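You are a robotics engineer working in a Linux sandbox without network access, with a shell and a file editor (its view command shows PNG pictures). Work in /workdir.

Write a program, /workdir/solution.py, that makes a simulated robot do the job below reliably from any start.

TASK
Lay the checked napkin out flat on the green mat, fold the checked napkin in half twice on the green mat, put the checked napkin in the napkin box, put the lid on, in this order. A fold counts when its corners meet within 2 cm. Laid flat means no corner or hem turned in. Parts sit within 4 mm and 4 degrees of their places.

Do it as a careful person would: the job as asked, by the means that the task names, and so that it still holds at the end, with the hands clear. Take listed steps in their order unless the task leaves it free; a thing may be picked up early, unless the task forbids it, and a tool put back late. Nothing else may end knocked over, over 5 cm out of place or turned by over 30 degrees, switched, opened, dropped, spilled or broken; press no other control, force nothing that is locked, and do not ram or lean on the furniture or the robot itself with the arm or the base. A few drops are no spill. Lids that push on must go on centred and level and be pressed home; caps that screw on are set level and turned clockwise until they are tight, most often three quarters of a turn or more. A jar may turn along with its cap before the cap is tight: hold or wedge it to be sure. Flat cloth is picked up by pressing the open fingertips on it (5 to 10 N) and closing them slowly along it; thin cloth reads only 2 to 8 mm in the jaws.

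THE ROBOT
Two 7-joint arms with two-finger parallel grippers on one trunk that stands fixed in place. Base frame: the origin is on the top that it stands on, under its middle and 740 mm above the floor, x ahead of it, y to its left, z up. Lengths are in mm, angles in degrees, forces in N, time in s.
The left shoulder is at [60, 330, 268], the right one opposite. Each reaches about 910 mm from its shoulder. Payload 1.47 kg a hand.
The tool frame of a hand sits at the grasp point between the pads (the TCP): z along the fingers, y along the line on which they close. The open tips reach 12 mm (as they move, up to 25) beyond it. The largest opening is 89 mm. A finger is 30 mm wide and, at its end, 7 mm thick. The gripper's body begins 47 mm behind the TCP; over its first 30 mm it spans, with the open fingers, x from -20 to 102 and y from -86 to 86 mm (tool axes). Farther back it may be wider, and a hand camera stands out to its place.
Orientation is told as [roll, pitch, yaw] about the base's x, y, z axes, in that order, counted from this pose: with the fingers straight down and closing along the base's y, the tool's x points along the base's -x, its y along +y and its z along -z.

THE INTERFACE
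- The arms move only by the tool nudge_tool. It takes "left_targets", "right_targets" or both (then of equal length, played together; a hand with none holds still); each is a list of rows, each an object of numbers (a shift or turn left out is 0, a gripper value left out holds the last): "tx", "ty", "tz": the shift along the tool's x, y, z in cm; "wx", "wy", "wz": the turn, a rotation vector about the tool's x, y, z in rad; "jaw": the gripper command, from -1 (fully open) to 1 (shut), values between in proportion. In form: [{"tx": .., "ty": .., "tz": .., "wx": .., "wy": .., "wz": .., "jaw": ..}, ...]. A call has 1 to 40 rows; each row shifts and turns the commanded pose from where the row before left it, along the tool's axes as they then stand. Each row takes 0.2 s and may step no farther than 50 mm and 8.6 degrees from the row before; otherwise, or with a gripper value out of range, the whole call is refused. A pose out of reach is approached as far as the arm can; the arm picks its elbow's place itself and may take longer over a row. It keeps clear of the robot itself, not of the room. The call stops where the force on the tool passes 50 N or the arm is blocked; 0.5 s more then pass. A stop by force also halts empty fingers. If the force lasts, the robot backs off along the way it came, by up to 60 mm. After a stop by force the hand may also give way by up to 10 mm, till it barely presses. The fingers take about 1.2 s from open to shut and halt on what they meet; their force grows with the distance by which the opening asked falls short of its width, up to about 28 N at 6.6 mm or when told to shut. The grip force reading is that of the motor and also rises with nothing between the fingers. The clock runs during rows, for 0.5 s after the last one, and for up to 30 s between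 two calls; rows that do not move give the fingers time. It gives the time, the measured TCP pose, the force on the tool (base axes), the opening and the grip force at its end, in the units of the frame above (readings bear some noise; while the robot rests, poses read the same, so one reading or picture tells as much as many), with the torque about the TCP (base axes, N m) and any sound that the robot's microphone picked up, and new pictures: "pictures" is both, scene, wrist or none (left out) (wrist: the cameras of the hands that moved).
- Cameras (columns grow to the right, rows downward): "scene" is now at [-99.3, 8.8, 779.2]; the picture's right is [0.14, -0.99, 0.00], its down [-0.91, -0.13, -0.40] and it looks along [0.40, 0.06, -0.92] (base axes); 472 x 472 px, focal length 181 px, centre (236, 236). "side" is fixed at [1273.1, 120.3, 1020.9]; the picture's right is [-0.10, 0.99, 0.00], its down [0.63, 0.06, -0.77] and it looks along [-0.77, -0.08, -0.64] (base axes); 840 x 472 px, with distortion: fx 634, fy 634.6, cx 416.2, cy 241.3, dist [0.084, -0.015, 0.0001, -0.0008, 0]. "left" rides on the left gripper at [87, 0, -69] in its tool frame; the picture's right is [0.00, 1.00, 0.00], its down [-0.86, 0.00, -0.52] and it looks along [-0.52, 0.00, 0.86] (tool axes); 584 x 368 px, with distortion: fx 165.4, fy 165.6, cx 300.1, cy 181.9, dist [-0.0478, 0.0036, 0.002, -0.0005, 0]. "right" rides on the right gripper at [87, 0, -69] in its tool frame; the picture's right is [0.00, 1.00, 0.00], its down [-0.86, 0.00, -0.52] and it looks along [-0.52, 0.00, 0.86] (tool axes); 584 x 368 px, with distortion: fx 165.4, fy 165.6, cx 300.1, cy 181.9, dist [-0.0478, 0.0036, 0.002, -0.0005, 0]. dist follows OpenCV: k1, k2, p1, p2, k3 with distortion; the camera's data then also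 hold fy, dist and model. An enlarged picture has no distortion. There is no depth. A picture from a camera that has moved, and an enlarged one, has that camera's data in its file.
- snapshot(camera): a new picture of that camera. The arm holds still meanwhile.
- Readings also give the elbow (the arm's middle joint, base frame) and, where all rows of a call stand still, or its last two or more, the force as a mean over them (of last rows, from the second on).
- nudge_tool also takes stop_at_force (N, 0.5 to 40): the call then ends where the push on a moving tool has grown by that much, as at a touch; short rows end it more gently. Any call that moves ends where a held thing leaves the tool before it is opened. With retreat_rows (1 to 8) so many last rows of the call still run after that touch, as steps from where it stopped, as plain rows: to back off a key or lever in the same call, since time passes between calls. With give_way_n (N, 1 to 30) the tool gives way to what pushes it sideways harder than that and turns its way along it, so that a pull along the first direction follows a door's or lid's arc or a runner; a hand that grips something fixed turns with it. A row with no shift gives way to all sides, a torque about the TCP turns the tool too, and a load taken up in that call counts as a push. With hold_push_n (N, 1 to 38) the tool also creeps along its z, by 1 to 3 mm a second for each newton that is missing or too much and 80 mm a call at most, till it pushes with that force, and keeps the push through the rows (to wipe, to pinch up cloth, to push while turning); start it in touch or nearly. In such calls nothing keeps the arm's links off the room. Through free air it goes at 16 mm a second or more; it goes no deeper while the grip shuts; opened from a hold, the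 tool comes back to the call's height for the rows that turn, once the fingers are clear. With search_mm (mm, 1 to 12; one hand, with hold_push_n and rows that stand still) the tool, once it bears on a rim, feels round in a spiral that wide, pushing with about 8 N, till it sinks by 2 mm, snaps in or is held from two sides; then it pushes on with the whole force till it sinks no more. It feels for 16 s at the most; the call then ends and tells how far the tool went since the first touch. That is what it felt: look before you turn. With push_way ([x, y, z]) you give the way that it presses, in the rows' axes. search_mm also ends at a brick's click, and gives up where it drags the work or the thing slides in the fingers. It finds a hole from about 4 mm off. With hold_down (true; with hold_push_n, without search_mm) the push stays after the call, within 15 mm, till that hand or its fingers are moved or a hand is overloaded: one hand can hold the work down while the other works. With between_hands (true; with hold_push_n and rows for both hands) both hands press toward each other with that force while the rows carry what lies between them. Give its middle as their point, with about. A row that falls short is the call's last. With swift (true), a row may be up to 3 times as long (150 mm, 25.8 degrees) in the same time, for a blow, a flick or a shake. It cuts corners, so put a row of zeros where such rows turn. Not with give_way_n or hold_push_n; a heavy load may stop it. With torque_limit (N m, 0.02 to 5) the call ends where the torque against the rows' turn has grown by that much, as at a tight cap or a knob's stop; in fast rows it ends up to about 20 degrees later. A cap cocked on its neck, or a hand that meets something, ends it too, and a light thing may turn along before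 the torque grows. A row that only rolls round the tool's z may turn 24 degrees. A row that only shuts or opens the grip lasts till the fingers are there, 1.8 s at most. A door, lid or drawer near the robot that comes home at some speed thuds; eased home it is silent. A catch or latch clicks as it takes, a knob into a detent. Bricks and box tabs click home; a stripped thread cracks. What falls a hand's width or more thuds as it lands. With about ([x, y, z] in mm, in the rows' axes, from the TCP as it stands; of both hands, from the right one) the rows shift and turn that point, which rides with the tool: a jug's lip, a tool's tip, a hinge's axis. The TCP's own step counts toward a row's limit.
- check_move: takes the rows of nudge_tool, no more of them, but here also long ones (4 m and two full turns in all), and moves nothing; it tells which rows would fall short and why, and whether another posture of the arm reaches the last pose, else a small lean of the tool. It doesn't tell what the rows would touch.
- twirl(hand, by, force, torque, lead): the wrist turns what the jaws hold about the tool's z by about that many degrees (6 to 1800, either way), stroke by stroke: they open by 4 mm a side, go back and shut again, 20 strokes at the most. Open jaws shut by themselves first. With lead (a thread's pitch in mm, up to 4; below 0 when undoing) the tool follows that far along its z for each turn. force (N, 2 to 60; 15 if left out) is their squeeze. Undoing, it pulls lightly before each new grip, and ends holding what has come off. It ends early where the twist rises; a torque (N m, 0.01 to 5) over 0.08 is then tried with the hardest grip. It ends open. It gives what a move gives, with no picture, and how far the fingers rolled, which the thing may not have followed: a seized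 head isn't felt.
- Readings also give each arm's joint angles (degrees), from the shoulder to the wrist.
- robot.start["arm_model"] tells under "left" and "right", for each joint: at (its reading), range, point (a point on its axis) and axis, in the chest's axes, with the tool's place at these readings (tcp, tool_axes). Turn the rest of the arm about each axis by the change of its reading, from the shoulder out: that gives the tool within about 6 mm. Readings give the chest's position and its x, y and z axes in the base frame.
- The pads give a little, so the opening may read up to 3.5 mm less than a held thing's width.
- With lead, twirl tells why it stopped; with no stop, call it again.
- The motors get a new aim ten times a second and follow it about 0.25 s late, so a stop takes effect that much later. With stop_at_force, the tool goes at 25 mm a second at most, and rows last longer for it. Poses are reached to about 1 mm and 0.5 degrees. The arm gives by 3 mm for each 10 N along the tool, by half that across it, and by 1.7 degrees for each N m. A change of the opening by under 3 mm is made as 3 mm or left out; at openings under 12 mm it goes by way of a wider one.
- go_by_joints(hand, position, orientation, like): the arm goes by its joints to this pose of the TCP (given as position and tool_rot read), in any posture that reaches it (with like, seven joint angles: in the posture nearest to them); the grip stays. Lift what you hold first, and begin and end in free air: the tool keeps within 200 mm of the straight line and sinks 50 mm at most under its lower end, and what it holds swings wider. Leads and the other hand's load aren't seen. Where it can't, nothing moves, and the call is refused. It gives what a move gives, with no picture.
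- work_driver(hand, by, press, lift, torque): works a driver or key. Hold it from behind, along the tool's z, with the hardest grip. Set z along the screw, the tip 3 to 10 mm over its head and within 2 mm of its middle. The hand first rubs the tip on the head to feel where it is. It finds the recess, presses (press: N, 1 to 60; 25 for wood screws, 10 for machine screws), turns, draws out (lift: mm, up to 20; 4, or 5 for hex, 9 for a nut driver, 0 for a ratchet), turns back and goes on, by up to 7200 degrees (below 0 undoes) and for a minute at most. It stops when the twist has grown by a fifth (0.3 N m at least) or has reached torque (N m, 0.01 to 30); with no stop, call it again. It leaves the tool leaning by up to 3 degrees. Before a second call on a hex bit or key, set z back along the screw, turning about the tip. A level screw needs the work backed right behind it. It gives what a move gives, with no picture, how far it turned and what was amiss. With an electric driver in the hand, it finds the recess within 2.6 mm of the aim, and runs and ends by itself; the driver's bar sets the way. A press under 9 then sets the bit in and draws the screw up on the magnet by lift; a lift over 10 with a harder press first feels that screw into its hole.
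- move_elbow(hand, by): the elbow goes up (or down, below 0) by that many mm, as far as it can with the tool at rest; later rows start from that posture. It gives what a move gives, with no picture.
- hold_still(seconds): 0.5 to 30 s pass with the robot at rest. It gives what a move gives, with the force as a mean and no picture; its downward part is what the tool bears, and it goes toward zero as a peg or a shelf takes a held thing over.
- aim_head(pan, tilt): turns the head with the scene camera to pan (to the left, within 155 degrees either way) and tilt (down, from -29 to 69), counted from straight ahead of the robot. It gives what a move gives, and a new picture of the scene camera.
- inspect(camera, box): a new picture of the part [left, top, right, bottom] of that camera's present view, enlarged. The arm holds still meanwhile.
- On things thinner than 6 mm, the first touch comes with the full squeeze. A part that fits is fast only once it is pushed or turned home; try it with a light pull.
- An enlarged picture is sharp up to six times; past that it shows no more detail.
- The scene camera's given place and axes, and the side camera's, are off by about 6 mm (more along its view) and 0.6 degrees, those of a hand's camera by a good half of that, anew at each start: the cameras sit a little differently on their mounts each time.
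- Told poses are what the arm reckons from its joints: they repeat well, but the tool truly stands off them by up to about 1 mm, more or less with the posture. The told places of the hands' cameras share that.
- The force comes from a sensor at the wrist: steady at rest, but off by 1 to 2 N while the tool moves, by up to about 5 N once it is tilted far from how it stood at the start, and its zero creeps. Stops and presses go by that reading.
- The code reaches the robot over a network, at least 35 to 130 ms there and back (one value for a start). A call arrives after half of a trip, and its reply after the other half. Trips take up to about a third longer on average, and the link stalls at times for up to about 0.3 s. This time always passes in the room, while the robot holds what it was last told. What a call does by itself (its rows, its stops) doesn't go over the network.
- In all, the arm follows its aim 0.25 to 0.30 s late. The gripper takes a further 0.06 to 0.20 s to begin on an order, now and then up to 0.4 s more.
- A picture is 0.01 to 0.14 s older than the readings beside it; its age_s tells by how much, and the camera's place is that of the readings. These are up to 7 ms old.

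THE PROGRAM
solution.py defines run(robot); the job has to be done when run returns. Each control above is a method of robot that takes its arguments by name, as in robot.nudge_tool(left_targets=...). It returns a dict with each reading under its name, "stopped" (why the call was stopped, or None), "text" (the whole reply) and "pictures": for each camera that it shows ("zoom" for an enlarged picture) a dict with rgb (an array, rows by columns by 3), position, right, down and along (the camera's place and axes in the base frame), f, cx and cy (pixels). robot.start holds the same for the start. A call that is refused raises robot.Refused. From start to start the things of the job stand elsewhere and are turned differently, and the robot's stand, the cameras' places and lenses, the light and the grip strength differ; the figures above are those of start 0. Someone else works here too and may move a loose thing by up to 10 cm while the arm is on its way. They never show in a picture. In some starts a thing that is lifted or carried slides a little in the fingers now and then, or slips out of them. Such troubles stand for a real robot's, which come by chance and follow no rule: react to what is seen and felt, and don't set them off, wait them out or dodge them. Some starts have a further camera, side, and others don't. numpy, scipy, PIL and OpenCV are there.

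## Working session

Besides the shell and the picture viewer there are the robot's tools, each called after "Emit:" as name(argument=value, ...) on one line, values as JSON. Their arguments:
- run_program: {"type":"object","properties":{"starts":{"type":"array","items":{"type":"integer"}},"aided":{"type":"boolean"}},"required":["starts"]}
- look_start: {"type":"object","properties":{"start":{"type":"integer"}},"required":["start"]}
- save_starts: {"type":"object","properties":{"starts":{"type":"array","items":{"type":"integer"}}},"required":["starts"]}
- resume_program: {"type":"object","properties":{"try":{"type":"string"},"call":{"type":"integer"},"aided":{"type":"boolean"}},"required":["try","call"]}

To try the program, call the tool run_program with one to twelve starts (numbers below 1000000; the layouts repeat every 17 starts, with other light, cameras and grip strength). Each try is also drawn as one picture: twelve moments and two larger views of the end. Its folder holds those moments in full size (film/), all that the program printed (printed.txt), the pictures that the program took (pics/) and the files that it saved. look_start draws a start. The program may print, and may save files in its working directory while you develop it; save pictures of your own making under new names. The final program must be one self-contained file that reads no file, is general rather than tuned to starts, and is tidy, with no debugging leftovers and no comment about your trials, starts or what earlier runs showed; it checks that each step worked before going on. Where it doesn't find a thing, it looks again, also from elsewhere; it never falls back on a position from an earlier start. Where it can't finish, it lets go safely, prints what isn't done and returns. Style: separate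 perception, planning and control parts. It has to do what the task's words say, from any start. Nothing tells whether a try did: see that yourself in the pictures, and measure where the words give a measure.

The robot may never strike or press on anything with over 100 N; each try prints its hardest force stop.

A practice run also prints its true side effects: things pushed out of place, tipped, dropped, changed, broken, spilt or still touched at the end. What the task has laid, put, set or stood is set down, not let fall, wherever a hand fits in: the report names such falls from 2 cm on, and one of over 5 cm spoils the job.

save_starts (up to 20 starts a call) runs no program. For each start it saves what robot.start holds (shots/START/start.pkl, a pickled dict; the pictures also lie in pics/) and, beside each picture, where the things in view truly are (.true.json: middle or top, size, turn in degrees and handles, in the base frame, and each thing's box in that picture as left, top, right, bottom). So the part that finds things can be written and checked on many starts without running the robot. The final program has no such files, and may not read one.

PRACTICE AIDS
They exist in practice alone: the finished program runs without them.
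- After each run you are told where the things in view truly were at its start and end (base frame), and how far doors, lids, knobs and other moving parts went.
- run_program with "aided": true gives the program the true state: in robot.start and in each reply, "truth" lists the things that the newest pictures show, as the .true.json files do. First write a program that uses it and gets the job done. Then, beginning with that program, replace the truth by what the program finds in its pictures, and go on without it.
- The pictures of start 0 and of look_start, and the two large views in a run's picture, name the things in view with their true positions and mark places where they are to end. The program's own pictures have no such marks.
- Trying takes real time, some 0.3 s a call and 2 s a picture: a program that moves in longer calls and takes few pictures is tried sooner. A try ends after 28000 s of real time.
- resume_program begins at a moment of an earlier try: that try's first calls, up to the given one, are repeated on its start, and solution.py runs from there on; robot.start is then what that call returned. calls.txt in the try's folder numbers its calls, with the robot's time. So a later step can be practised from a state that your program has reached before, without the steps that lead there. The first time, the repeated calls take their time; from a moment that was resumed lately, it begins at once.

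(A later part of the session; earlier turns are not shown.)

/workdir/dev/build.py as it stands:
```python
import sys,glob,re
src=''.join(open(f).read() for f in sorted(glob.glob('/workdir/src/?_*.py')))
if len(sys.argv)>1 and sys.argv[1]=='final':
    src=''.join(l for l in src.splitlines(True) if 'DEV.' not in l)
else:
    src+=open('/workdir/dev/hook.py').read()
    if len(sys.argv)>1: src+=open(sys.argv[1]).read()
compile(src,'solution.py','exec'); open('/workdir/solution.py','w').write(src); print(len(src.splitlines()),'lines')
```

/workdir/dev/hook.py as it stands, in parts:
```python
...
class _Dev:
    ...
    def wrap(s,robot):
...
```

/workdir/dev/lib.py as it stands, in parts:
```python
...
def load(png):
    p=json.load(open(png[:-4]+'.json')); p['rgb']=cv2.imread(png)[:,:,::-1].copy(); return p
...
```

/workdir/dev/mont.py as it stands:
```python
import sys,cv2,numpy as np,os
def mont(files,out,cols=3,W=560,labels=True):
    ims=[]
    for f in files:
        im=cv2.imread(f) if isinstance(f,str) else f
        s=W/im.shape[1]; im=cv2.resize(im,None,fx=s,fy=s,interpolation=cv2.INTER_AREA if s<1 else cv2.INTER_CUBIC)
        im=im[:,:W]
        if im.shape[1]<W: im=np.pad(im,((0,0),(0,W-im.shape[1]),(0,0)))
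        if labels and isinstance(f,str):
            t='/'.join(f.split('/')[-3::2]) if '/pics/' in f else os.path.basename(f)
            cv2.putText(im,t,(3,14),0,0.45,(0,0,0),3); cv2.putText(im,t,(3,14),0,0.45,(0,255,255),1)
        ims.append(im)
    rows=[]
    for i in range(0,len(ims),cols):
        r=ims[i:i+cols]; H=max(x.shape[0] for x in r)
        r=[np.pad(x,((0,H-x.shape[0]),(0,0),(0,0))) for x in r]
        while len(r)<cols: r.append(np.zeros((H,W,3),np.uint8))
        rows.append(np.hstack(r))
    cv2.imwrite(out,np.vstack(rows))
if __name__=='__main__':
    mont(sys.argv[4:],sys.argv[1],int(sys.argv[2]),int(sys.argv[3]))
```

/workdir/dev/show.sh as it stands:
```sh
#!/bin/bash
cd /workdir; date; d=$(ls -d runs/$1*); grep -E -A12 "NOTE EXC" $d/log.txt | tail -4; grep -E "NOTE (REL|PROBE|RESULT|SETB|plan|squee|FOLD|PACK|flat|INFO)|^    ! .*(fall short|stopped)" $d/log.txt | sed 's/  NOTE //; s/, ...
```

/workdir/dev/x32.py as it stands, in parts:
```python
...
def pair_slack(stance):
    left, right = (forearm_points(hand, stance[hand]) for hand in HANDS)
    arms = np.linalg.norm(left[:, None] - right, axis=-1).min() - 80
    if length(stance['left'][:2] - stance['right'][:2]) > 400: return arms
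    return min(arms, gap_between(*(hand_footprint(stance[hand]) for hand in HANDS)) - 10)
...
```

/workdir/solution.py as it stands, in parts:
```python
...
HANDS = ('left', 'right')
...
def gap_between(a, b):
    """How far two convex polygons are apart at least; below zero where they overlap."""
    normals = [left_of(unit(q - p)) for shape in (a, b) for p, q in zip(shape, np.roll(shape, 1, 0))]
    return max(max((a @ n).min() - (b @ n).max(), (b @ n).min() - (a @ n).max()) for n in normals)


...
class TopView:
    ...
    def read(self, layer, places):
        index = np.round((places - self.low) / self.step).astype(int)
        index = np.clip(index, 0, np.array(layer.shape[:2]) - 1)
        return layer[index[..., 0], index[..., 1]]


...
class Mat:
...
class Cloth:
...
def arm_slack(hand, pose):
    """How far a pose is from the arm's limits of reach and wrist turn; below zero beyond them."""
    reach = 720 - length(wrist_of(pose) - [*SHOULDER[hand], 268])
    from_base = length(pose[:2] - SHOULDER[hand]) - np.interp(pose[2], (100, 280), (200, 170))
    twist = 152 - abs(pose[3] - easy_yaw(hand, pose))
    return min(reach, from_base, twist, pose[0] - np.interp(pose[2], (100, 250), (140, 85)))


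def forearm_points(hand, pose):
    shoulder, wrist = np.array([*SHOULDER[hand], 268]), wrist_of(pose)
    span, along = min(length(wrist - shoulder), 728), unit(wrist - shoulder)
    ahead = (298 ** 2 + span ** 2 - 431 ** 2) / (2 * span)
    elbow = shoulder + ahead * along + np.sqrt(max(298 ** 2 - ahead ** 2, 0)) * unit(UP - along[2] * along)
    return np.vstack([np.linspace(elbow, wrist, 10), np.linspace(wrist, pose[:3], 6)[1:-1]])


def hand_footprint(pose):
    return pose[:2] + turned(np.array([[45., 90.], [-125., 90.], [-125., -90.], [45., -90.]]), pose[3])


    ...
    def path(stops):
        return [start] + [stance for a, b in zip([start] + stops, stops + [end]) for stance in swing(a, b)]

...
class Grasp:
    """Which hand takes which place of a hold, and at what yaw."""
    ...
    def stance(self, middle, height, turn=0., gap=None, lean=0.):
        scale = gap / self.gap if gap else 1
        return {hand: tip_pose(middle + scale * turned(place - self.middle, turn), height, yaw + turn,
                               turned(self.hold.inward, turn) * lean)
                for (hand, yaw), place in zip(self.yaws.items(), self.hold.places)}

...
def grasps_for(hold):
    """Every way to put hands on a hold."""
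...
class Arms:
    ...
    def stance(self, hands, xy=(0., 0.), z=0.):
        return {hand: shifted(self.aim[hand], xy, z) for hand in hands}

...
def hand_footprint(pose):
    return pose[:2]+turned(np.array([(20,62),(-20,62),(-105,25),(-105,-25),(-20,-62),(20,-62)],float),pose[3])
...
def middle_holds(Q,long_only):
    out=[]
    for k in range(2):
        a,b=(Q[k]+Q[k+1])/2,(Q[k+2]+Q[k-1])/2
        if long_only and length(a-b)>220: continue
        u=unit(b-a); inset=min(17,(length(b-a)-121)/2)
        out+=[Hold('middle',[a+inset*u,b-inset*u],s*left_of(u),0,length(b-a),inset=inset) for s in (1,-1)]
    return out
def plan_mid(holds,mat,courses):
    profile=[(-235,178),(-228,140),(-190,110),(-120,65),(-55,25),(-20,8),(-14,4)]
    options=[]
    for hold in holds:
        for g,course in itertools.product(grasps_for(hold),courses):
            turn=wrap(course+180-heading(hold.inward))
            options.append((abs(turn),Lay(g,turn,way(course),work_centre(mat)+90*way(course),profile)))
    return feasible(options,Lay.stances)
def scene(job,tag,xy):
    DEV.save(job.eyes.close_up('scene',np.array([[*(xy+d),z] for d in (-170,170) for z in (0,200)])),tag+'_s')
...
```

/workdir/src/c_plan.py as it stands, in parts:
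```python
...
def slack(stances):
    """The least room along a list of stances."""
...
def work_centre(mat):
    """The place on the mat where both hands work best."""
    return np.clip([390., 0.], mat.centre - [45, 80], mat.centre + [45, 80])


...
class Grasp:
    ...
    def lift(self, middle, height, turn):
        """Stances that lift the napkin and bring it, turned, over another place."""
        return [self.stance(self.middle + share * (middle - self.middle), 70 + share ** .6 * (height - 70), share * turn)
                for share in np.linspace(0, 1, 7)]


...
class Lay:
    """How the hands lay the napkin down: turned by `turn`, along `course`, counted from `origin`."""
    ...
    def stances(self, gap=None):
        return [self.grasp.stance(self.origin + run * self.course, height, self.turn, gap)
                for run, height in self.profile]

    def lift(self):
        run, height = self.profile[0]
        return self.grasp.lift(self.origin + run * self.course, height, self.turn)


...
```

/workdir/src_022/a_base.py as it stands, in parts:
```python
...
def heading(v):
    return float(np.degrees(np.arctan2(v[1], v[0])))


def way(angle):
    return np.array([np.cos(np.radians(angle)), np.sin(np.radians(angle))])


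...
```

```bash
cd /workdir; cat src/b_see.py
```

```text
# ======================================================================================
# Perception
# ======================================================================================

NAPKIN = 308.
BOX = Block(np.zeros(2), 0., side=202., top=40.)
LID = Block(np.zeros(2), 0., side=212., top=24.)
BOX_INSIDE = 196.


class View:
    """A picture with its camera; `mount` corrects the camera's place and turn in its own axes."""

    def __init__(self, picture, mount=np.zeros(6)):
        axes = np.array([picture[name] for name in ('right', 'down', 'along')], float)
        self.picture = picture
        self.origin = np.asarray(picture['position'], float) + mount[:3] @ axes
        self.axes = Rotation.from_rotvec(mount[3:], degrees=True).as_matrix() @ axes

    def project(self, points):
        lens = self.picture
        x, y, z = np.moveaxis((np.asarray(points, float) - self.origin) @ self.axes.T, -1, 0)
        z = np.where(z > 0.35 * np.hypot(x, y), z, np.nan)
        x, y = x / z, y / z
        k1, k2, p1, p2, k3 = lens.get('dist', np.zeros(5))
        r = x * x + y * y
        gain = 1 + k1 * r + k2 * r ** 2 + k3 * r ** 3
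        u = x * gain + 2 * p1 * x * y + p2 * (r + 2 * x * x)
        v = y * gain + p1 * (r + 2 * y * y) + 2 * p2 * x * y
        return np.stack([lens['f'] * u + lens['cx'], lens.get('fy', lens['f']) * v + lens['cy']], -1)

    def colours(self, pixels):
        """The colours at a grid of pixels; black outside the picture."""
        pixels = np.nan_to_num(pixels, nan=-9).astype(np.float32) - 0.5
        return cv2.remap(self.picture['rgb'].astype(np.float32), pixels[..., 0], pixels[..., 1],
                         cv2.INTER_LINEAR)


class TopView:
    """A picture mapped onto a level plane; rows run along x and columns along y."""

    def __init__(self, view, low, high, z=0., step=1.):
        self.low, self.step = np.asarray(low, float), step
        self.xy = np.stack(np.meshgrid(np.arange(low[0], high[0], step), np.arange(low[1], high[1], step),
                                       indexing='ij'), -1)
        self.rgb = view.colours(view.project(at_height(self.xy, z)))
        self.seen = self.rgb.sum(-1) > 0

    def places(self, contour):
        return self.low + contour.reshape(-1, 2)[:, ::-1] * self.step

    def inside(self, polygon):
        pixels = np.round((polygon - self.low)[:, ::-1] / self.step).astype(np.int32)
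        return cv2.fillPoly(np.zeros(self.seen.shape, np.uint8), [pixels], 1) > 0

    def read(self, layer, places):
        index = np.round((places - self.low) / self.step).astype(int)
        index = np.clip(index, 0, np.array(layer.shape[:2]) - 1)
        return layer[index[..., 0], index[..., 1]]


def greenness(rgb):
    return (rgb[..., 1] - rgb[..., 0]) / (rgb.sum(-1) + 20)


def blueness(rgb):
    return (rgb[..., 2] - np.maximum(rgb[..., 0], rgb[..., 1])) / (rgb.sum(-1) + 20)


def warmth(rgb):
    return (rgb[..., 0] - rgb[..., 2]) / (rgb.sum(-1) + 20)


def is_blue(rgb):
    return (blueness(rgb) > -0.005) & (warmth(rgb) < -0.06)


def is_green(rgb):
    return (greenness(rgb) > 0.05) & (blueness(rgb) < -0.015)


def tidy(mask, operation, size):
    kernel = cv2.getStructuringElement(cv2.MORPH_ELLIPSE, (size, size))
    return cv2.morphologyEx(mask.astype(np.uint8), operation, kernel) > 0


def largest_contour(mask):
    contours = cv2.findContours(mask.astype(np.uint8), cv2.RETR_EXTERNAL, cv2.CHAIN_APPROX_NONE)[0]
    return max(contours, key=cv2.contourArea, default=None)


# ----- mat, box and lid ---------------------------------------------------------------

TABLE_LOW, TABLE_HIGH = (-30, -780), (840, 780)


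@dataclass
class Mat:
    low: np.ndarray
    high: np.ndarray

    @property
    def centre(self):
        return (self.low + self.high) / 2

    def margin(self, points):
        """How far the outermost of the points lies inside the mat."""
        return float(min((points - self.low).min(), (self.high - points).min()))


def find_mat(view):
    top = TopView(view, TABLE_LOW, TABLE_HIGH, step=3.)
    green = tidy(is_green(cv2.GaussianBlur(top.rgb, (0, 0), 1)), cv2.MORPH_OPEN, 3)
    contour = largest_contour(tidy(green, cv2.MORPH_DILATE, 31))
    if contour is None:
        return None
    places = top.xy[green & top.inside(top.places(contour))]
    mat = Mat(np.percentile(places, 0.2, 0) - top.step, np.percentile(places, 99.8, 0) + top.step)
    return mat if min(mat.high - mat.low) > 380 else None


def find_blocks(view):
    """The rough places of the box and the lid, by name, as far as the view shows them."""
    top = TopView(view, TABLE_LOW, TABLE_HIGH, z=LID.top + 6, step=4.)
    blue = is_blue(top.rgb).astype(np.float32)
    best, best_yaw = np.zeros_like(blue), np.zeros_like(blue)
    grid = np.stack(np.meshgrid(*[np.arange(-46, 47) * top.step] * 2, indexing='ij'), -1)
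    for yaw in range(0, 90, 3):
        out = np.abs(turned(grid, -yaw)).max(-1)
        rim, around = (out > 84) & (out < 105), (out > 109) & (out < 128)
        pattern = (rim / rim.sum() - 0.5 * around / around.sum()).astype(np.float32)
        match = cv2.filter2D(blue, -1, pattern, borderType=cv2.BORDER_CONSTANT)
        best_yaw[match > best] = yaw
        best = np.maximum(best, match)
    found = {}
    for _ in range(2):
        peak = np.unravel_index(best.argmax(), best.shape)
        if best[peak] < 0.42:
            break
        centre, yaw = top.xy[peak], float(best_yaw[peak])
        name = 'lid' if has_ribbon(top, centre, yaw) else 'box'
        found.setdefault(name, replace(LID if name == 'lid' else BOX, centre=centre, yaw=yaw))
        best[np.linalg.norm(top.xy - centre, axis=-1) < 190] = 0
    return found


def has_ribbon(top, centre, yaw):
    """Whether a bright cross runs over a blue square."""
    blue = is_blue(top.rgb)
    bright = ~blue & ~is_green(top.rgb) & (top.rgb.sum(-1) > 120)
    runs, offsets = np.arange(30, 80, 4)[:, None, None], np.arange(-28, 29, 4)[None, :, None]
    arms = fields = 0
    for along in (way(yaw + 90 * k) for k in range(4)):
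        arms += top.read(bright, centre + runs * along + offsets * left_of(along)).any(1).mean() > 0.7
        fields += top.read(blue, centre + (48 + offsets / 3) * (along + left_of(along))).mean() > 0.7
    return arms >= 3 and fields >= 2


def block_edges(view, block, reach):
    """Where the outline of a blue block runs in a picture, within `reach` mm of where it is expected.

    Gives, for each find, the two vertices and the share between them, the pixel and its normal.
    """
    vertices = block.vertices()
    foot = view.origin[:2]
    shadow = foot + (vertices[:, :2] - foot) * (view.origin[2] / (view.origin[2] - vertices[:, 2:]))
    hull = cv2.convexHull(shadow.astype(np.float32), returnPoints=False)[:, 0]
    finds = []
    for a, b in zip(hull, np.roll(hull, -1)):
        if a % 4 == b % 4:
            continue
        shares = np.linspace(0.06, 0.94, 30)
        points = vertices[a] + shares[:, None] * (vertices[b] - vertices[a])
        outward = at_height(normal_toward((vertices[b] - vertices[a])[:2], points[15, :2] - block.centre), 0)
        pixels = view.project(points)
        tangent = view.project(points + unit(vertices[b] - vertices[a])) - pixels
        outer = view.project(points + outward) - pixels
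        for share, pixel, along, out in zip(shares, pixels, tangent, outer):
            if np.isfinite([pixel, along, out]).all():
                normal = normal_toward(along, out)
                shift = blue_step(view, pixel, normal, max(reach * (out @ normal), 2.))
                if shift is not None:
                    finds.append((a, b, share, *(pixel + shift * normal), *normal))
    return np.array(finds).reshape(-1, 7)


def blue_step(view, pixel, normal, reach):
    """How many pixels along a normal blue gives way to another colour, or None."""
    steps = np.arange(-reach - 3, reach + 3.01, 0.25)
    rgb = view.colours((pixel + steps[:, None] * normal)[None])[0]
    blue, lit = is_blue(rgb), rgb.sum(-1) > 45
    ends = [i for i in range(10, len(steps) - 11)
            if blue[i - 6:i + 1].all() and not blue[i + 1:i + 9].any() and lit[i + 10]]
    if not ends:
        return None
    i = min(ends, key=lambda k: abs(steps[k]))
    span = rgb[i - 9:i + 10]
    inner, outer = span[:2].mean(0), span[-2:].mean(0)
    mix = (span - inner) @ (outer - inner) / max((outer - inner) @ (outer - inner), 1.)
    return steps[i + 9] + 0.125 - 0.25 * np.clip(mix, 0, 1).sum()


def edge_misfit(view, block, finds):
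    vertices = block.vertices()
    a, b = vertices[finds[:, 0].astype(int)], vertices[finds[:, 1].astype(int)]
    pixels = view.project(a + finds[:, 2:3] * (b - a))
    return np.nan_to_num(((pixels - finds[:, 3:5]) * finds[:, 5:7]).sum(1), nan=200.)


def fit_block(pictures, block, mount, calibrate=False, reaches=(30, 12, 5, 3)):
    """Fits a block to its outline in the pictures, and with `calibrate` the camera's mount too.

    Gives the block and the mount, or None where too little of the outline agrees.
    """
    def unpack(x):
        fitted = replace(block, centre=block.centre + x[:2], yaw=block.yaw + x[2], side=block.side + x[3])
        return fitted, mount + x[4:] if calibrate else mount

    def misfit(x):
        fitted, corrected = unpack(x)
        parts = [edge_misfit(View(p, corrected), fitted, f) for p, f in zip(pictures, finds)]
        return np.concatenate(parts + [x[3:] * prior])

    prior = np.array([1.] + ([0.15] * 3 + [1.5] * 3) * calibrate)
    x = np.zeros(3 + len(prior))
    for reach in reaches:
        fitted, corrected = unpack(x)
        finds = [block_edges(View(p, corrected), fitted, reach) for p in pictures]
        if sum(map(len, finds)) < 30:
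            return None
        x = least_squares(misfit, x, loss='soft_l1' if reach > 10 else 'cauchy', f_scale=0.5).x
    agreeing = np.vstack(finds)[np.abs(misfit(x)[:-len(prior)]) < 1.5]
    sides = np.bincount(agreeing[:, 0].astype(int) % 4, minlength=4)
    return unpack(x) if np.sort(sides)[1] >= 6 else None


def clutter(view, polygon, ignored):
    """The share of a patch of the table, outside an ignored one, on which something is seen to stand."""
    top = TopView(view, polygon.min(0), polygon.max(0), step=5.)
    patch = top.inside(polygon) & ~top.inside(ignored) & (top.rgb.sum(-1) > 200)
    bare = tidy((warmth(top.rgb) > 0.05) | is_green(top.rgb), cv2.MORPH_CLOSE, 3)
    return float((patch & ~bare).sum() / top.inside(polygon).sum())


# ----- napkin -------------------------------------------------------------------------

OUTLINE_STEP = 2.


@dataclass
class Corner:
    """A tip of the cloth's outline; `quality` tells how much it looks like a corner of the napkin."""
    place: np.ndarray
    index: int
    back: np.ndarray
    ahead: np.ndarray
    angle: float
    quality: float

    @property
    def inward(self):
        return unit(self.back + self.ahead)

    @property
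    def clear(self):
        return self.quality > 0.4


@dataclass
class Cloth:
    """The napkin from above; its outline runs anticlockwise."""
    top: TopView
    mask: np.ndarray
    outline: np.ndarray
    weave: np.ndarray
    corners: list = field(default_factory=list)

    @property
    def share(self):
        """How much of the flat napkin's area it covers."""
        return float(self.mask.sum() * self.top.step ** 2) / NAPKIN ** 2

    @property
    def centre(self):
        return self.top.xy[self.mask].mean(0)

    def along_outline(self, index, start, stop):
        """The outline from `start` to `stop` mm after the point `index`; before it where negative."""
        steps = np.arange(start, stop + np.sign(stop - start), np.sign(stop - start) * OUTLINE_STEP)
        return self.outline[(index + np.round(steps / OUTLINE_STEP).astype(int)) % len(self.outline)]

    def covers(self, places):
        return self.top.read(self.mask, np.asarray(places))

    def run_to_edge(self, starts, direction):
        """How far lines from the starts mostly run before they leave the cloth."""
        steps = np.arange(0, 130, 0.5)
        on_cloth = self.covers(starts[:, None] + steps[:, None] * direction) & (steps < steps[-1])
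        return float(np.median(steps[on_cloth.argmin(1)]))

    def corner_near(self, place, inward_a, inward_b, leeway=20):
        """Where the two edges meet that leave a corner near a place roughly along the given ways."""
        for depth, nearest in ((leeway + 10, leeway), (25, 10), (25, 8)):
            offsets = np.arange(nearest, nearest + 27, 3)[:, None]
            for along, across in ((inward_a, inward_b), (inward_b, inward_a)):
                place = place + (depth - self.run_to_edge(place + depth * along + offsets * across, -along)) * along
        return place

    def weave_at(self, place, radius=30):
        near = self.weave[np.linalg.norm(self.top.xy - place, axis=-1) < radius]
        return near.sum() / (np.abs(near).sum() + 1e-6)

    def follows_checks(self, place, along):
        """From 1 where the checks round a place run with a direction to -1 where they run aslant."""
        return float((self.weave_at(place) * np.exp(-4j * np.radians(heading(along)))).real)

    def along_checks(self, place, along):
        """The run of the checks round a place that is nearest to a direction."""
        return turned(along, wrap(np.angle(self.weave_at(place), deg=True) / 4 - heading(along), 90))


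def cloth_mask(top, mat):
    """Where the napkin is: told from the mat by its colour, and from the wood by its pale checks."""
    rgb = cv2.GaussianBlur(top.rgb, (0, 0), 0.8)
    depth = np.minimum((top.xy - mat.low).min(-1), (mat.high - top.xy).min(-1))
    green = is_green(rgb) & (depth > 0)
    if not green.any():
        return np.zeros_like(green)
    limit = 0.3 * np.median(greenness(rgb)[green])
    not_mat = (greenness(rgb) < limit) & (warmth(rgb) > -0.02) & (rgb.sum(-1) > 60)
    mask = not_mat & (depth > 6)
    wood = (depth < -12) & (warmth(rgb) > 0.1)
    if wood.any():
        pale = not_mat & (depth <= 6) & (warmth(rgb) < 0.55 * np.median(warmth(rgb)[wood]))
        pale = tidy(pale, cv2.MORPH_OPEN, 9)
        mask |= tidy(mask | pale, cv2.MORPH_CLOSE, 35) & not_mat & (depth <= 6)
    for shoulder in SHOULDER.values():
        mask &= np.linalg.norm(top.xy - shoulder, axis=-1) > 95
    return tidy(tidy(mask, cv2.MORPH_OPEN, 5), cv2.MORPH_CLOSE, 5)


def find_cloth(view, mat, z=1., window=None):
    top = TopView(view, *(window or (mat.low - 30, mat.high + 30)), z)
    contour = largest_contour(cloth_mask(top, mat))
    if contour is None or cv2.contourArea(contour) < 2500:
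        return None
    mask = cv2.drawContours(np.zeros(top.seen.shape, np.uint8), [contour], -1, 1, -1) > 0
    cloth = Cloth(top, mask, even_outline(top.places(contour)), weave_of(top, mask))
    cloth.corners = find_corners(cloth)
    return cloth


def even_outline(points):
    if np.sum(points[:, 0] * np.roll(points[:, 1], -1) - points[:, 1] * np.roll(points[:, 0], -1)) < 0:
        points = points[::-1]
    points = sum(np.roll(points, k, 0) for k in range(-2, 3)) / 5
    run = np.concatenate([[0], np.cumsum(np.linalg.norm(np.diff(points, axis=0), axis=1))])
    steps = np.arange(0, run[-1], OUTLINE_STEP)
    return np.stack([np.interp(steps, run, points[:, k]) for k in range(2)], 1)


def weave_of(top, mask):
    """The run of the checks at each place: a complex number with four times their heading."""
    shade = cv2.GaussianBlur(np.log(top.rgb[..., 1:].sum(-1) + 20), (0, 0), 1.5)
    slope = cv2.Sobel(shade, cv2.CV_32F, 0, 1) + 1j * cv2.Sobel(shade, cv2.CV_32F, 1, 0)
    inner = tidy(mask, cv2.MORPH_ERODE, 11)
    strength = np.minimum(np.abs(slope), np.percentile(np.abs(slope)[mask], 85)) ** 2
    return inner * strength * np.exp(4j * np.angle(slope))


def find_corners(cloth):
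    outline, span = cloth.outline, int(26 / OUTLINE_STEP)
    back, ahead = np.roll(outline, span, 0) - outline, np.roll(outline, -span, 0) - outline
    angles = np.degrees(np.arctan2(back[:, 1], back[:, 0]) - np.arctan2(ahead[:, 1], ahead[:, 0])) % 360
    sharpest = np.min([np.roll(angles, k) for k in range(-span, span + 1)], 0)
    corners = []
    for index in np.flatnonzero((angles == sharpest) & (angles < 145)):
        (a, way_a, rough_a), (b, way_b, rough_b) = (
            fit_line(cloth.along_outline(index, sign * 6, sign * 42)) for sign in (-1, 1))
        angle = (heading(way_a) - heading(way_b)) % 360
        place = crossing(a, way_a, b, way_b)
        blunt = length(place - outline[index])
        checks = cloth.follows_checks(outline[index] + 32 * unit(way_a + way_b),
                                      turned(unit(way_a + way_b), 45))
        quality = (np.exp(-((angle - 90) / 24) ** 2 - (max(rough_a, rough_b) / 2.5) ** 2 - (blunt / 10) ** 2)
                   * np.clip(0.4 + checks, 0, 1))
        corners.append(Corner(place if blunt < 5 else outline[index], index, way_a, way_b, angle, quality))
    return corners


def outer_square(cloth):
    """The corners, anticlockwise, of the four straight lines that the outline mostly runs along."""
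    rough = cv2.boxPoints(cv2.minAreaRect(cloth.outline.astype(np.float32))).astype(float)
    if left_of(rough[1] - rough[0]) @ (rough[2] - rough[1]) < 0:
        rough = rough[::-1]
    sides = list(zip(rough, np.roll(rough, -1, 0)))
    nearest = np.argmin([distance_to_segment(cloth.outline, a, b) for a, b in sides], 0)
    lines = []
    for k, (a, b) in enumerate(sides):
        points = cloth.outline[nearest == k]
        if len(points) < 10:
            return rough
        line = cv2.fitLine(points.astype(np.float32), cv2.DIST_HUBER, 0, 0.01, 0.01)[:, 0].astype(float)
        lines.append((line[2:], line[:2]))
    return np.array([crossing(*lines[k - 1], *lines[k]) for k in range(4)])


def side_lengths(corners):
    return np.linalg.norm(np.roll(corners, -1, 0) - corners, axis=1)


def straying(cloth, corners):
    """How far the outline strays from a quadrangle."""
    to_sides = [distance_to_segment(cloth.outline, a, b) for a, b in zip(corners, np.roll(corners, -1, 0))]
    return float(np.min(to_sides, 0).max())


def shortfalls(cloth, corners):
    """How far short the outline falls of each corner of a quadrangle."""
    return np.linalg.norm(cloth.outline[:, None] - corners, axis=-1).min(0)


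def unevenness(cloth):
    """By how much the outline misses that of the flat napkin; zero or less with no corner or hem turned in."""
    corners = outer_square(cloth)
    skew = abs(length(corners[0] - corners[2]) - length(corners[1] - corners[3]))
    DEV.note('flat?', side_lengths(corners), 'stray', straying(cloth, corners), 'short', shortfalls(cloth, corners), 'skew', skew, 'share', round(cloth.share, 2).__repr__())
    return max(NAPKIN - 7 - side_lengths(corners).min(), straying(cloth, corners) - 8,
               shortfalls(cloth, corners).max() - 10, (skew - 25) / 3)


def is_folded(cloth, times):
    """Whether the outline is that of the napkin folded in half once or twice, with its edges meeting."""
    corners = outer_square(cloth)
    DEV.note('FOLD', times, side_lengths(corners), straying(cloth, corners), shortfalls(cloth, corners))
    excess = np.sort(side_lengths(corners)) - NAPKIN / np.array([2, 2, times, times])
    return -16 < excess.min() and excess.max() < 24 and excess.mean() < 14 and straying(cloth, corners) < 15


def lies_in_box(view, box):
    """Whether the twice folded napkin lies on the floor of the box, seen from above."""
    top = TopView(view, box.centre - 150, box.centre + 150, box.top)
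    warm = top.inside(replace(box, side=BOX_INSIDE + 2).corners()) & (warmth(top.rgb) > -0.02)
    contour = largest_contour(tidy(warm, cv2.MORPH_OPEN, 7))
    if contour is None:
        return False
    outline = turned(top.places(contour) - box.centre, -box.yaw).astype(np.float32)
    scale = (view.origin[2] - 8) / (view.origin[2] - box.top)
    size = scale * np.array(cv2.minAreaRect(outline)[1])
    filled = scale ** 2 * cv2.contourArea(outline) / max(size.prod(), 1)
    DEV.note('PACK', size, round(filled, 2).__repr__(), np.abs(outline).max())
    return np.abs(outline).max() < BOX_INSIDE / 2 - 1 and size.min() > 135 and size.max() < 184 and filled > 0.8
```

```bash
cd /workdir; cat > dev/t33.py <<'EOF'
import sys; sys.path.insert(0,'/workdir')
src=open('/workdir/solution.py').read()
import os; os.chdir('/tmp'); exec(src)
for cy in (-2,-69,-120):
    Q=np.array([[287,cy-154],[441,cy-154],[441,cy+154],[287,cy+154]],float)
    for hold in middle_holds(Q,True)[:1]:
        best=[]
        closing=[hold.inward]*2
        for hands in itertools.permutations(HANDS,2):
            for yaws in itertools.product(*map(yaws_closing_along,hands,hold.places,closing)):
                g=Grasp(hold,dict(zip(hands,yaws))); st=g.stance(g.middle,0)
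                l,r=(forearm_points(h,st[h]) for h in HANDS)
                if min(arm_slack(h,p) for h,p in st.items())>0:
                    print(cy,hands,np.round(yaws),[round(arm_slack(h,p)) for h,p in st.items()],round(np.linalg.norm(l[:,None]-r,axis=-1).min()),round(gap_between(*(hand_footprint(st[h]) for h in HANDS))))
EOF
python3 dev/t33.py; ls shots | head -3; python3 - <<'EOF'
import json,glob
f=sorted(glob.glob('/workdir/shots/*/pics/*scene.true.json'))[0]
print(json.dumps(json.load(open(f)))[:2500])
EOF
```

```text
-2 ('left', 'right') [-180. -180.] [110, 99] 97 -4
-2 ('left', 'right') [-180.    0.] [110, 25] 97 81
-2 ('left', 'right') [-360. -180.] [14, 99] 97 -81
-2 ('left', 'right') [-360.    0.] [14, 25] 97 -4
-2 ('right', 'left') [-180. -180.] [110, 98] 96 -4
-2 ('right', 'left') [-180. -360.] [110, 26] 96 81
-2 ('right', 'left') [   0. -180.] [14, 98] 96 -81
-2 ('right', 'left') [   0. -360.] [14, 26] 96 -4
-69 ('left', 'right') [-180. -180.] [104, 105] 101 -4
-69 ('left', 'right') [-180.    0.] [104, 19] 101 81
-69 ('left', 'right') [-360. -180.] [20, 105] 101 -81
-69 ('left', 'right') [-360.    0.] [20, 19] 101 -4
-69 ('right', 'left') [-180. -180.] [116, 93] 91 -4
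-69 ('right', 'left') [-180. -360.] [116, 31] 91 81
-69 ('right', 'left') [   0. -180.] [8, 93] 91 -81
-69 ('right', 'left') [   0. -360.] [8, 31] 91 -4
-120 ('left', 'right') [-180. -180.] [101, 111] 102 -4
-120 ('left', 'right') [-180.    0.] [101, 13] 102 81
-120 ('left', 'right') [-360. -180.] [23, 111] 102 -81
-120 ('left', 'right') [-360.    0.] [23, 13] 102 -4
-120 ('right', 'left') [-180. -180.] [122, 90] 87 -4
-120 ('right', 'left') [-180. -360.] [122, 34] 87 81
-120 ('right', 'left') [   0. -180.] [2, 90] 87 -81
-120 ('right', 'left') [   0. -360.] [2, 34] 87 -4
0
1
10
{"time_s": 0.0, "things": [{"name": "checked napkin", "centre": [336.0, -126.0, 21.0], "corners": [[425.0, -151.0, 1.0], [326.0, -44.0, 24.0], [256.0, -96.0, 17.0], [293.0, -235.0, 36.0]], "top_z": 53.0, "own_corners": [[425.0, -151.0, 1.0], [345.0, -53.0, 2.0], [364.0, -71.0, 24.0], [273.0, -226.0, 24.0]], "lies_open": 0.2, "box": [259, 205, 301, 235]}, {"name": "green mat", "top": [265.0, -100.0, 0.0], "size": [600.0, 450.0], "yaw": 90.0}, {"name": "napkin box", "top": [253.0, 158.0, 4.0], "size": [196.0, 196.0], "yaw": -163.0}, {"name": "napkin box", "centre": [253.0, 158.0, 20.0], "size": [202.0, 202.0, 40.0], "yaw": -163.0, "tilt": 0, "foot_top_z": [0.0, 40.0], "box": [190, 205, 239, 253]}, {"name": "bow lid", "centre": [307.0, -322.0, 22.0], "size": [212.0, 212.0, 44.0], "yaw": -24.0, "tilt": 0, "foot_top_z": [0.0, 44.0], "box": [287, 204, 349, 260]}]}
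```

```bash
cd /workdir; tail -12 runs/032*/log.txt | cut -c1-250; cat > dev/t33.py <<'EOF'
import sys; sys.path.insert(0,'/workdir')
src=open('/workdir/solution.py').read()
import os; os.chdir('/tmp'); exec(src)
mat=Mat(np.array([140.,-250]),np.array([590.,350]))
for cy in (-2,):
    Q=np.array([[287,cy-154],[441,cy-154],[441,cy+154],[287,cy+154]],float)
    H=middle_holds(Q,True); print(H)
    for h in H:
        for g in grasps_for(h): print(g.yaws)
    for lay in plan_mid(H,mat,(0,180)): print(lay.grasp.yaws,lay.turn,lay.course)
EOF
python3 dev/t33.py
```

```text
  TRUE bow lid [439.0, -385.0, 22.0] -180.0 tilt 0 [0.0, 44.0]
[209 5s c356.0] inspe  {'camera': 'right', 'box': [138, 25, 416, 217]}
  NOTE EXCEPTION Traceback (most recent call last):
  File "solution.py", line 1872, in run
    try: (experiment if 'experiment' in globals() else _run)(DEV.wrap(robot))
         ~~~~~~~~~~~~~~~~~~~~~~~~~~~~~~~~~~~~~~~~~~~~~~~~~~~^^^^^^^^^^^^^^^^^
  File "solution.py", line 1943, in experiment
    lay=job.approach(plan_mid(middle_holds(Q,True),job.mat,(0,180))); g=lay.grasp
  File "solution.py", line 1597, in approach
    raise Setback('the napkin is out of reach')
<run_path>.Setback: the napkin is out of reach

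[Hold(kind='middle', places=[array([424.5,  -2. ]), array([303.5,  -2. ])], inward=array([-0., -1.]), depth=0, width=154.0, closing=None, inset=16.5), Hold(kind='middle', places=[array([424.5,  -2. ]), array([303.5,  -2. ])], inward=array([0., 1.]), depth=0, width=154.0, closing=None, inset=16.5)]
{'left': -180.0, 'right': 0.0}
{'right': -180.0, 'left': -360.0}
{'left': -180.0, 'right': 0.0}
{'right': -180.0, 'left': -360.0}
```

```bash
cd /workdir; cat >> dev/t33.py <<'EOF'
profile=[(-235,178),(-228,140),(-190,110),(-120,65),(-55,25),(-20,8),(-14,4)]
for h in H[:1]:
    for g in grasps_for(h):
        for course in (0,180):
            lay=Lay(g,wrap(course+180-heading(h.inward)),way(course),work_centre(mat)+90*way(course),profile)
            print(g.yaws,course,lay.turn,[round(slack([s])) for s in lay.lift()],[round(slack([s])) for s in lay.stances()])
            print([round(pair_slack(s)) for s in lay.lift()])
EOF
python3 dev/t33.py | tail -8
```

```text
{'left': -180.0, 'right': 0.0} 0 -90.0 [10, -10, -27, -40, -45, -67, -57] [-57, -56, -52, -63, -76, -78, -77]
[10, -10, -27, -40, -45, -67, -57]
{'left': -180.0, 'right': 0.0} 180 90.0 [10, 6, -14, -33, -52, -71, -88] [-88, -88, -86, -81, -76, -72, -71]
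[10, 22, 31, 41, 41, 41, 41]
{'right': -180.0, 'left': -360.0} 0 -90.0 [10, 11, -3, -18, -33, -48, -62] [-62, -63, -68, -76, -82, -84, -84]
[10, 25, 37, 41, 41, 41, 41]
{'right': -180.0, 'left': -360.0} 180 90.0 [10, -16, -38, -47, -56, -55, -79] [-79, -79, -76, -71, -68, -67, -67]
[10, -16, -38, -47, -56, -55, -79]
```

```bash
cd /workdir; sed -i 's/job.mat,(0,180))); g=lay.grasp/job.mat,(90,-90))); g=lay.grasp/' dev/x32.py; sed -i 's/work_centre(mat)+90\*way(course),profile/g.middle+90*way(course),profile/' dev/x32.py; python3 dev/build.py dev/x32.py; cat > dev/t33.py <<'EOF'
import sys; sys.path.insert(0,'/workdir')
src=open('/workdir/solution.py').read()
import os; os.chdir('/tmp'); exec(src)
mat=Mat(np.array([140.,-250]),np.array([590.,350]))
for cy in (-2,-69):
    Q=np.array([[287,cy-154],[441,cy-154],[441,cy+154],[287,cy+154]],float)
    H=middle_holds(Q,True)
    for lay in plan_mid(H,mat,(90,-90)): print(cy,lay.grasp.yaws,lay.turn,lay.course)
    profile=[(-235,178),(-228,140),(-190,110),(-120,65),(-55,25),(-20,8),(-14,4)]
    for h in H:
      for g in grasps_for(h):
        course=heading(-h.inward)
        lay=Lay(g,0,way(course),g.middle+90*way(course),profile)
        print(g.yaws,course,lay.turn,[round(slack([s])) for s in lay.lift()],[round(slack([s])) for s in lay.stances()])
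EOF
python3 dev/t33.py
```

```text
1955 lines
-2 {'left': -180.0, 'right': 0.0} 0.0 [0. 1.]
-2 {'right': -180.0, 'left': -360.0} 0.0 [ 0. -1.]
{'left': -180.0, 'right': 0.0} 90.0 0 [10, 10, 11, 13, 15, 12, 9] [9, 10, 15, 13, 11, 10, 10]
{'right': -180.0, 'left': -360.0} 90.0 0 [10, 4, -1, -6, -11, -16, -21] [-21, -16, -7, 7, 17, 19, 18]
{'left': -180.0, 'right': 0.0} -90.0 0 [10, 4, 0, -5, -10, -15, -20] [-20, -16, -6, 7, 17, 19, 18]
{'right': -180.0, 'left': -360.0} -90.0 0 [10, 9, 11, 13, 15, 13, 10] [10, 11, 16, 13, 11, 10, 10]
{'left': -180.0, 'right': 0.0} 90.0 0 [16, 16, 13, 10, 6, 2, -3] [-3, -1, 5, 15, 17, 16, 16]
{'left': -180.0, 'right': 0.0} -90.0 0 [16, 12, 8, 4, 0, -4, -8] [-8, -5, 3, 14, 15, 10, 9]
```

Emit:
resume_program(try="028_start2", call=206, aided=true)

```text
start 2: the program ran to its end; ended at 399 s after 31 calls; force stops 0; side effects: tee tub was pushed out of place; picture: runs/033_start2/film.png
truly, at the start (base frame, mm): checked napkin middle [410.0, 13.0, 20.0], its own corners [[490.0, -5.0, 9.0], [449.0, 87.0, 1.0], [453.0, 63.0, 6.0], [338.0, -107.0, 23.0]], 23% lying open; green mat top [365.0, 50.0, 0.0], turned 90.0 degrees; napkin box top [456.0, 231.0, 4.0], turned 88.0 degrees; napkin box middle [456.0, 231.0, 20.0], turned 88.0 degrees; bow lid middle [358.0, -209.0, 22.0], turned 138.0 degrees
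truly, at the end (base frame, mm): checked napkin middle [358.0, 17.0, 5.0], its own corners [[263.0, -22.0, 13.0], [282.0, -50.0, 10.0], [280.0, -55.0, 4.0], [282.0, -52.0, 1.0]], 27% lying open; green mat top [365.0, 50.0, 0.0], turned 90.0 degrees; napkin box top [461.0, 385.0, 4.0], turned 90.0 degrees; napkin box middle [461.0, 385.0, 20.0], turned 90.0 degrees; bow lid middle [439.0, -385.0, 22.0], turned -180.0 degrees
```

```bash
cd /workdir; dev/show.sh 033
```

```text
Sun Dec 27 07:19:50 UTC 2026
plan middle w160 lr t3 c90 -235
REL before [[-154,-73,5],[-151,-63,2],[157,-77,4],[161,-66,7]]
REL pinched [[-152,-66,2],[-139,-65,4],[149,-67,4],[143,-63,5]]
REL tent [[-143,-65,2],[-131,-62,4],[142,-61,4],[136,-58,5]]
REL open [[-142,-65,3],[-129,-63,6],[142,-60,3],[136,-56,6]]
REL regrip [[-118,-77,5],[-103,-88,1],[124,-72,3],[119,-68,6]]
REL hang [[-242,67,38],[-251,72,58],[-252,63,37],[-261,65,55]]
REL landed [[-141,77,1],[-108,99,10],[-143,80,4],[-138,79,9]]
REL end [[-143,76,1],[-113,95,13],[-146,78,4],[-141,76,10]]
RESULT f2 [5,8,9,34,37,38] top 25.0
FOLD 2 [188.1 157.3 162.  171. ] 23.4 [29.2  3.   9.7  2.4]
```

View /workdir/v/m.png

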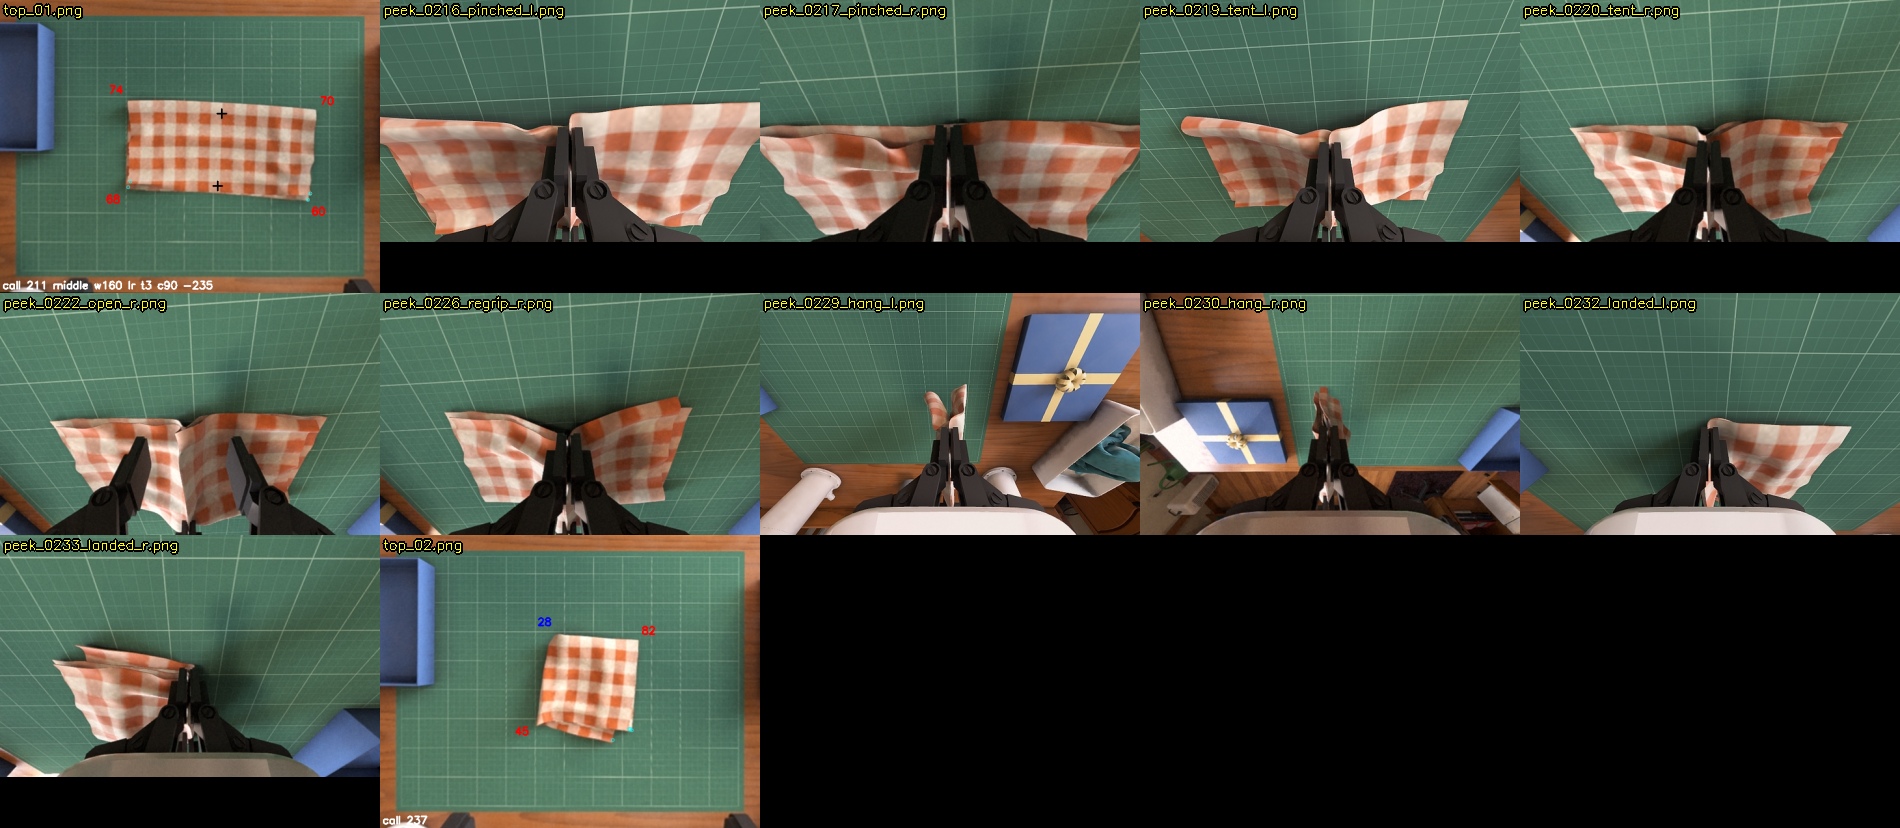

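```bash
cd /workdir; d=runs/033_start2; python3 dev/mont.py v/m.png 2 900 $d/peek_0217* $d/peek_0220* $d/peek_0222* $d/peek_0226*; grep -E "^\[(21[2-9]|22[0-9])" $d/log.txt | cut -c1-260
```

```text
[212 19s c363.7] nudge 3  l:[420.6  -2.7  26.7] [ -0.1   0.  176.6] F[0.2, -0.3, 0.5] M[0.03, 0.04, 0.0] o29.6 g0 j[34, -26, 58] r:[295.4   3.8  27.1] [-0.1 -0.1 -3.2] F[0.1, 0.4, 1.0] M[0.01, 0.02, 0.0] o30.0 g0 j[-4, 1, -123]
[213 26s c364.7] nudge 2 {'hold_push_n': 5.0} l:[421.4  -3.2  26.5] [  0.    0.2 176.5] F[-1.5, 0.6, 6.4] M[0.02, 0.08, 0.0] o29.6 g0 j[34, -26, 58] r:[295.7   4.2  26.8] [ 0.  -0.1 -3.3] F[-1.2, -1.3, 6.2] M[0.01, 0.05, 0.0] o30.0 g0 j[-4, 2, -123]
[214 66s c370.4] nudge 1 {'hold_push_n': 5.0} l:[421.5  -3.5  26.7] [  0.1   0.3 176.7] F[-1.5, 0.1, 4.8] M[0.02, -0.03, -0.01] o2.0 g24 j[34, -26, 58] r:[296.3   4.4  26.9] [ 0.2 -0.2 -3.3] F[0.6, 0.1, 3.7] M[0.02, -0.04, 0.0] o2.0 g4 j[-4, 1, -123]
[215 74s c371.2] nudge 1  l:[420.7  -2.6  37.9] [  0.    0.2 176.8] F[-0.7, -0.2, 0.0] M[0.02, -0.04, 0.0] o2.0 g24 j[35, -24, 57] r:[294.7   3.2  37.4] [ 0.1 -0.1 -3.3] F[0.1, 0.0, -0.2] M[-0.01, -0.04, -0.01] o2.0 g3 j[-3, 1, -123]
[216 76s c371.2] inspe  {'camera': 'left', 'box': [170, 90, 430, 300]}
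[217 79s c371.2] inspe  {'camera': 'right', 'box': [170, 90, 430, 300]}
[218 92s c373.0] nudge 4  l:[421.   -2.6  69.6] [  0.   -0.2 176.7] F[-0.2, -0.4, 0.0] M[0.05, -0.03, -0.01] o2.0 g24 j[38, -20, 53] r:[296.1   4.7  70. ] [ 0.1 -0.1 -3.2] F[0.1, 0.1, -0.2] M[-0.02, -0.01, -0.01] o2.0 g4 j[-3, 0, -122]
[219 94s c373.0] inspe  {'camera': 'left', 'box': [150, 60, 450, 300]}
[220 96s c373.0] inspe  {'camera': 'right', 'box': [150, 60, 450, 300]}
[221 109s c375.3] nudge 3  r:[296.2   4.7  69.9] [ 0.1 -0.1 -3.3] F[-0.1, 0.0, 0.0] M[-0.01, -0.02, -0.01] o60.0 g0 j[-3, 0, -122]
[222 111s c375.3] inspe  {'camera': 'right', 'box': [150, 60, 450, 300]}
[223 119s c376.7] nudge 3  r:[295.5   4.3  37.2] [-0.1  0.  -3.3] F[0.1, 0.2, -0.1] M[-0.03, 0.0, 0.01] o60.0 g0 j[-3, 1, -122]
[224 132s c378.5] nudge 1  r:[295.4   4.3  37. ] [-0.1  0.  -3.3] F[0.0, 0.0, 0.1] M[0.0, 0.0, 0.0] o2.8 g24 j[-3, 1, -122]
[225 142s c379.8] nudge 3  l:[421.1  -2.9  69.8] [  0.   -0.2 176.8] F[-0.2, -0.2, 0.2] M[0.01, -0.03, -0.01] o2.0 g24 j[37, -20, 53] r:[295.3   4.2  69.5] [-0.1  0.  -3.3] F[0.0, -0.3, -0.2] M[0.04, -0.01, -0.01] o2.8 g24 j[-2, 0, -122]
[226 144s c379.8] inspe  {'camera': 'right', 'box': [150, 60, 450, 300]}
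[227 173s c383.2] nudge 13  l:[ 421.4 -145.1  201.7] [  0.   -0.1 179.6] F[-0.2, -0.1, 0.0] M[0.0, 0.0, -0.01] o2.0 g23 j[40, -21, 65] r:[ 295.7 -144.4  202.1] [-0.1  0.  -0.2] F[0.1, -0.2, -0.2] M[0.01, 0.0, -0.01] o2.8 g24 j[-11, -7, -135]
[228 180s c384.4] nudge 3  l:[ 421.3 -144.9  202.6] [  0.1  -0.1 179.6] F[-0.2, 0.0, 0.1] M[-0.03, -0.02, -0.01] o2.0 g24 j[40, -21, 65] r:[ 295.8 -143.9  202.2] [-0.1 -0.1 -0.2] F[0.0, 0.1, 0.0] M[-0.02, -0.01, -0.01] o2.8 g24 j[-11, -7, -135]
[229 181s c384.4] inspe  {'camera': 'left', 'box': [100, 40, 500, 330]}
```

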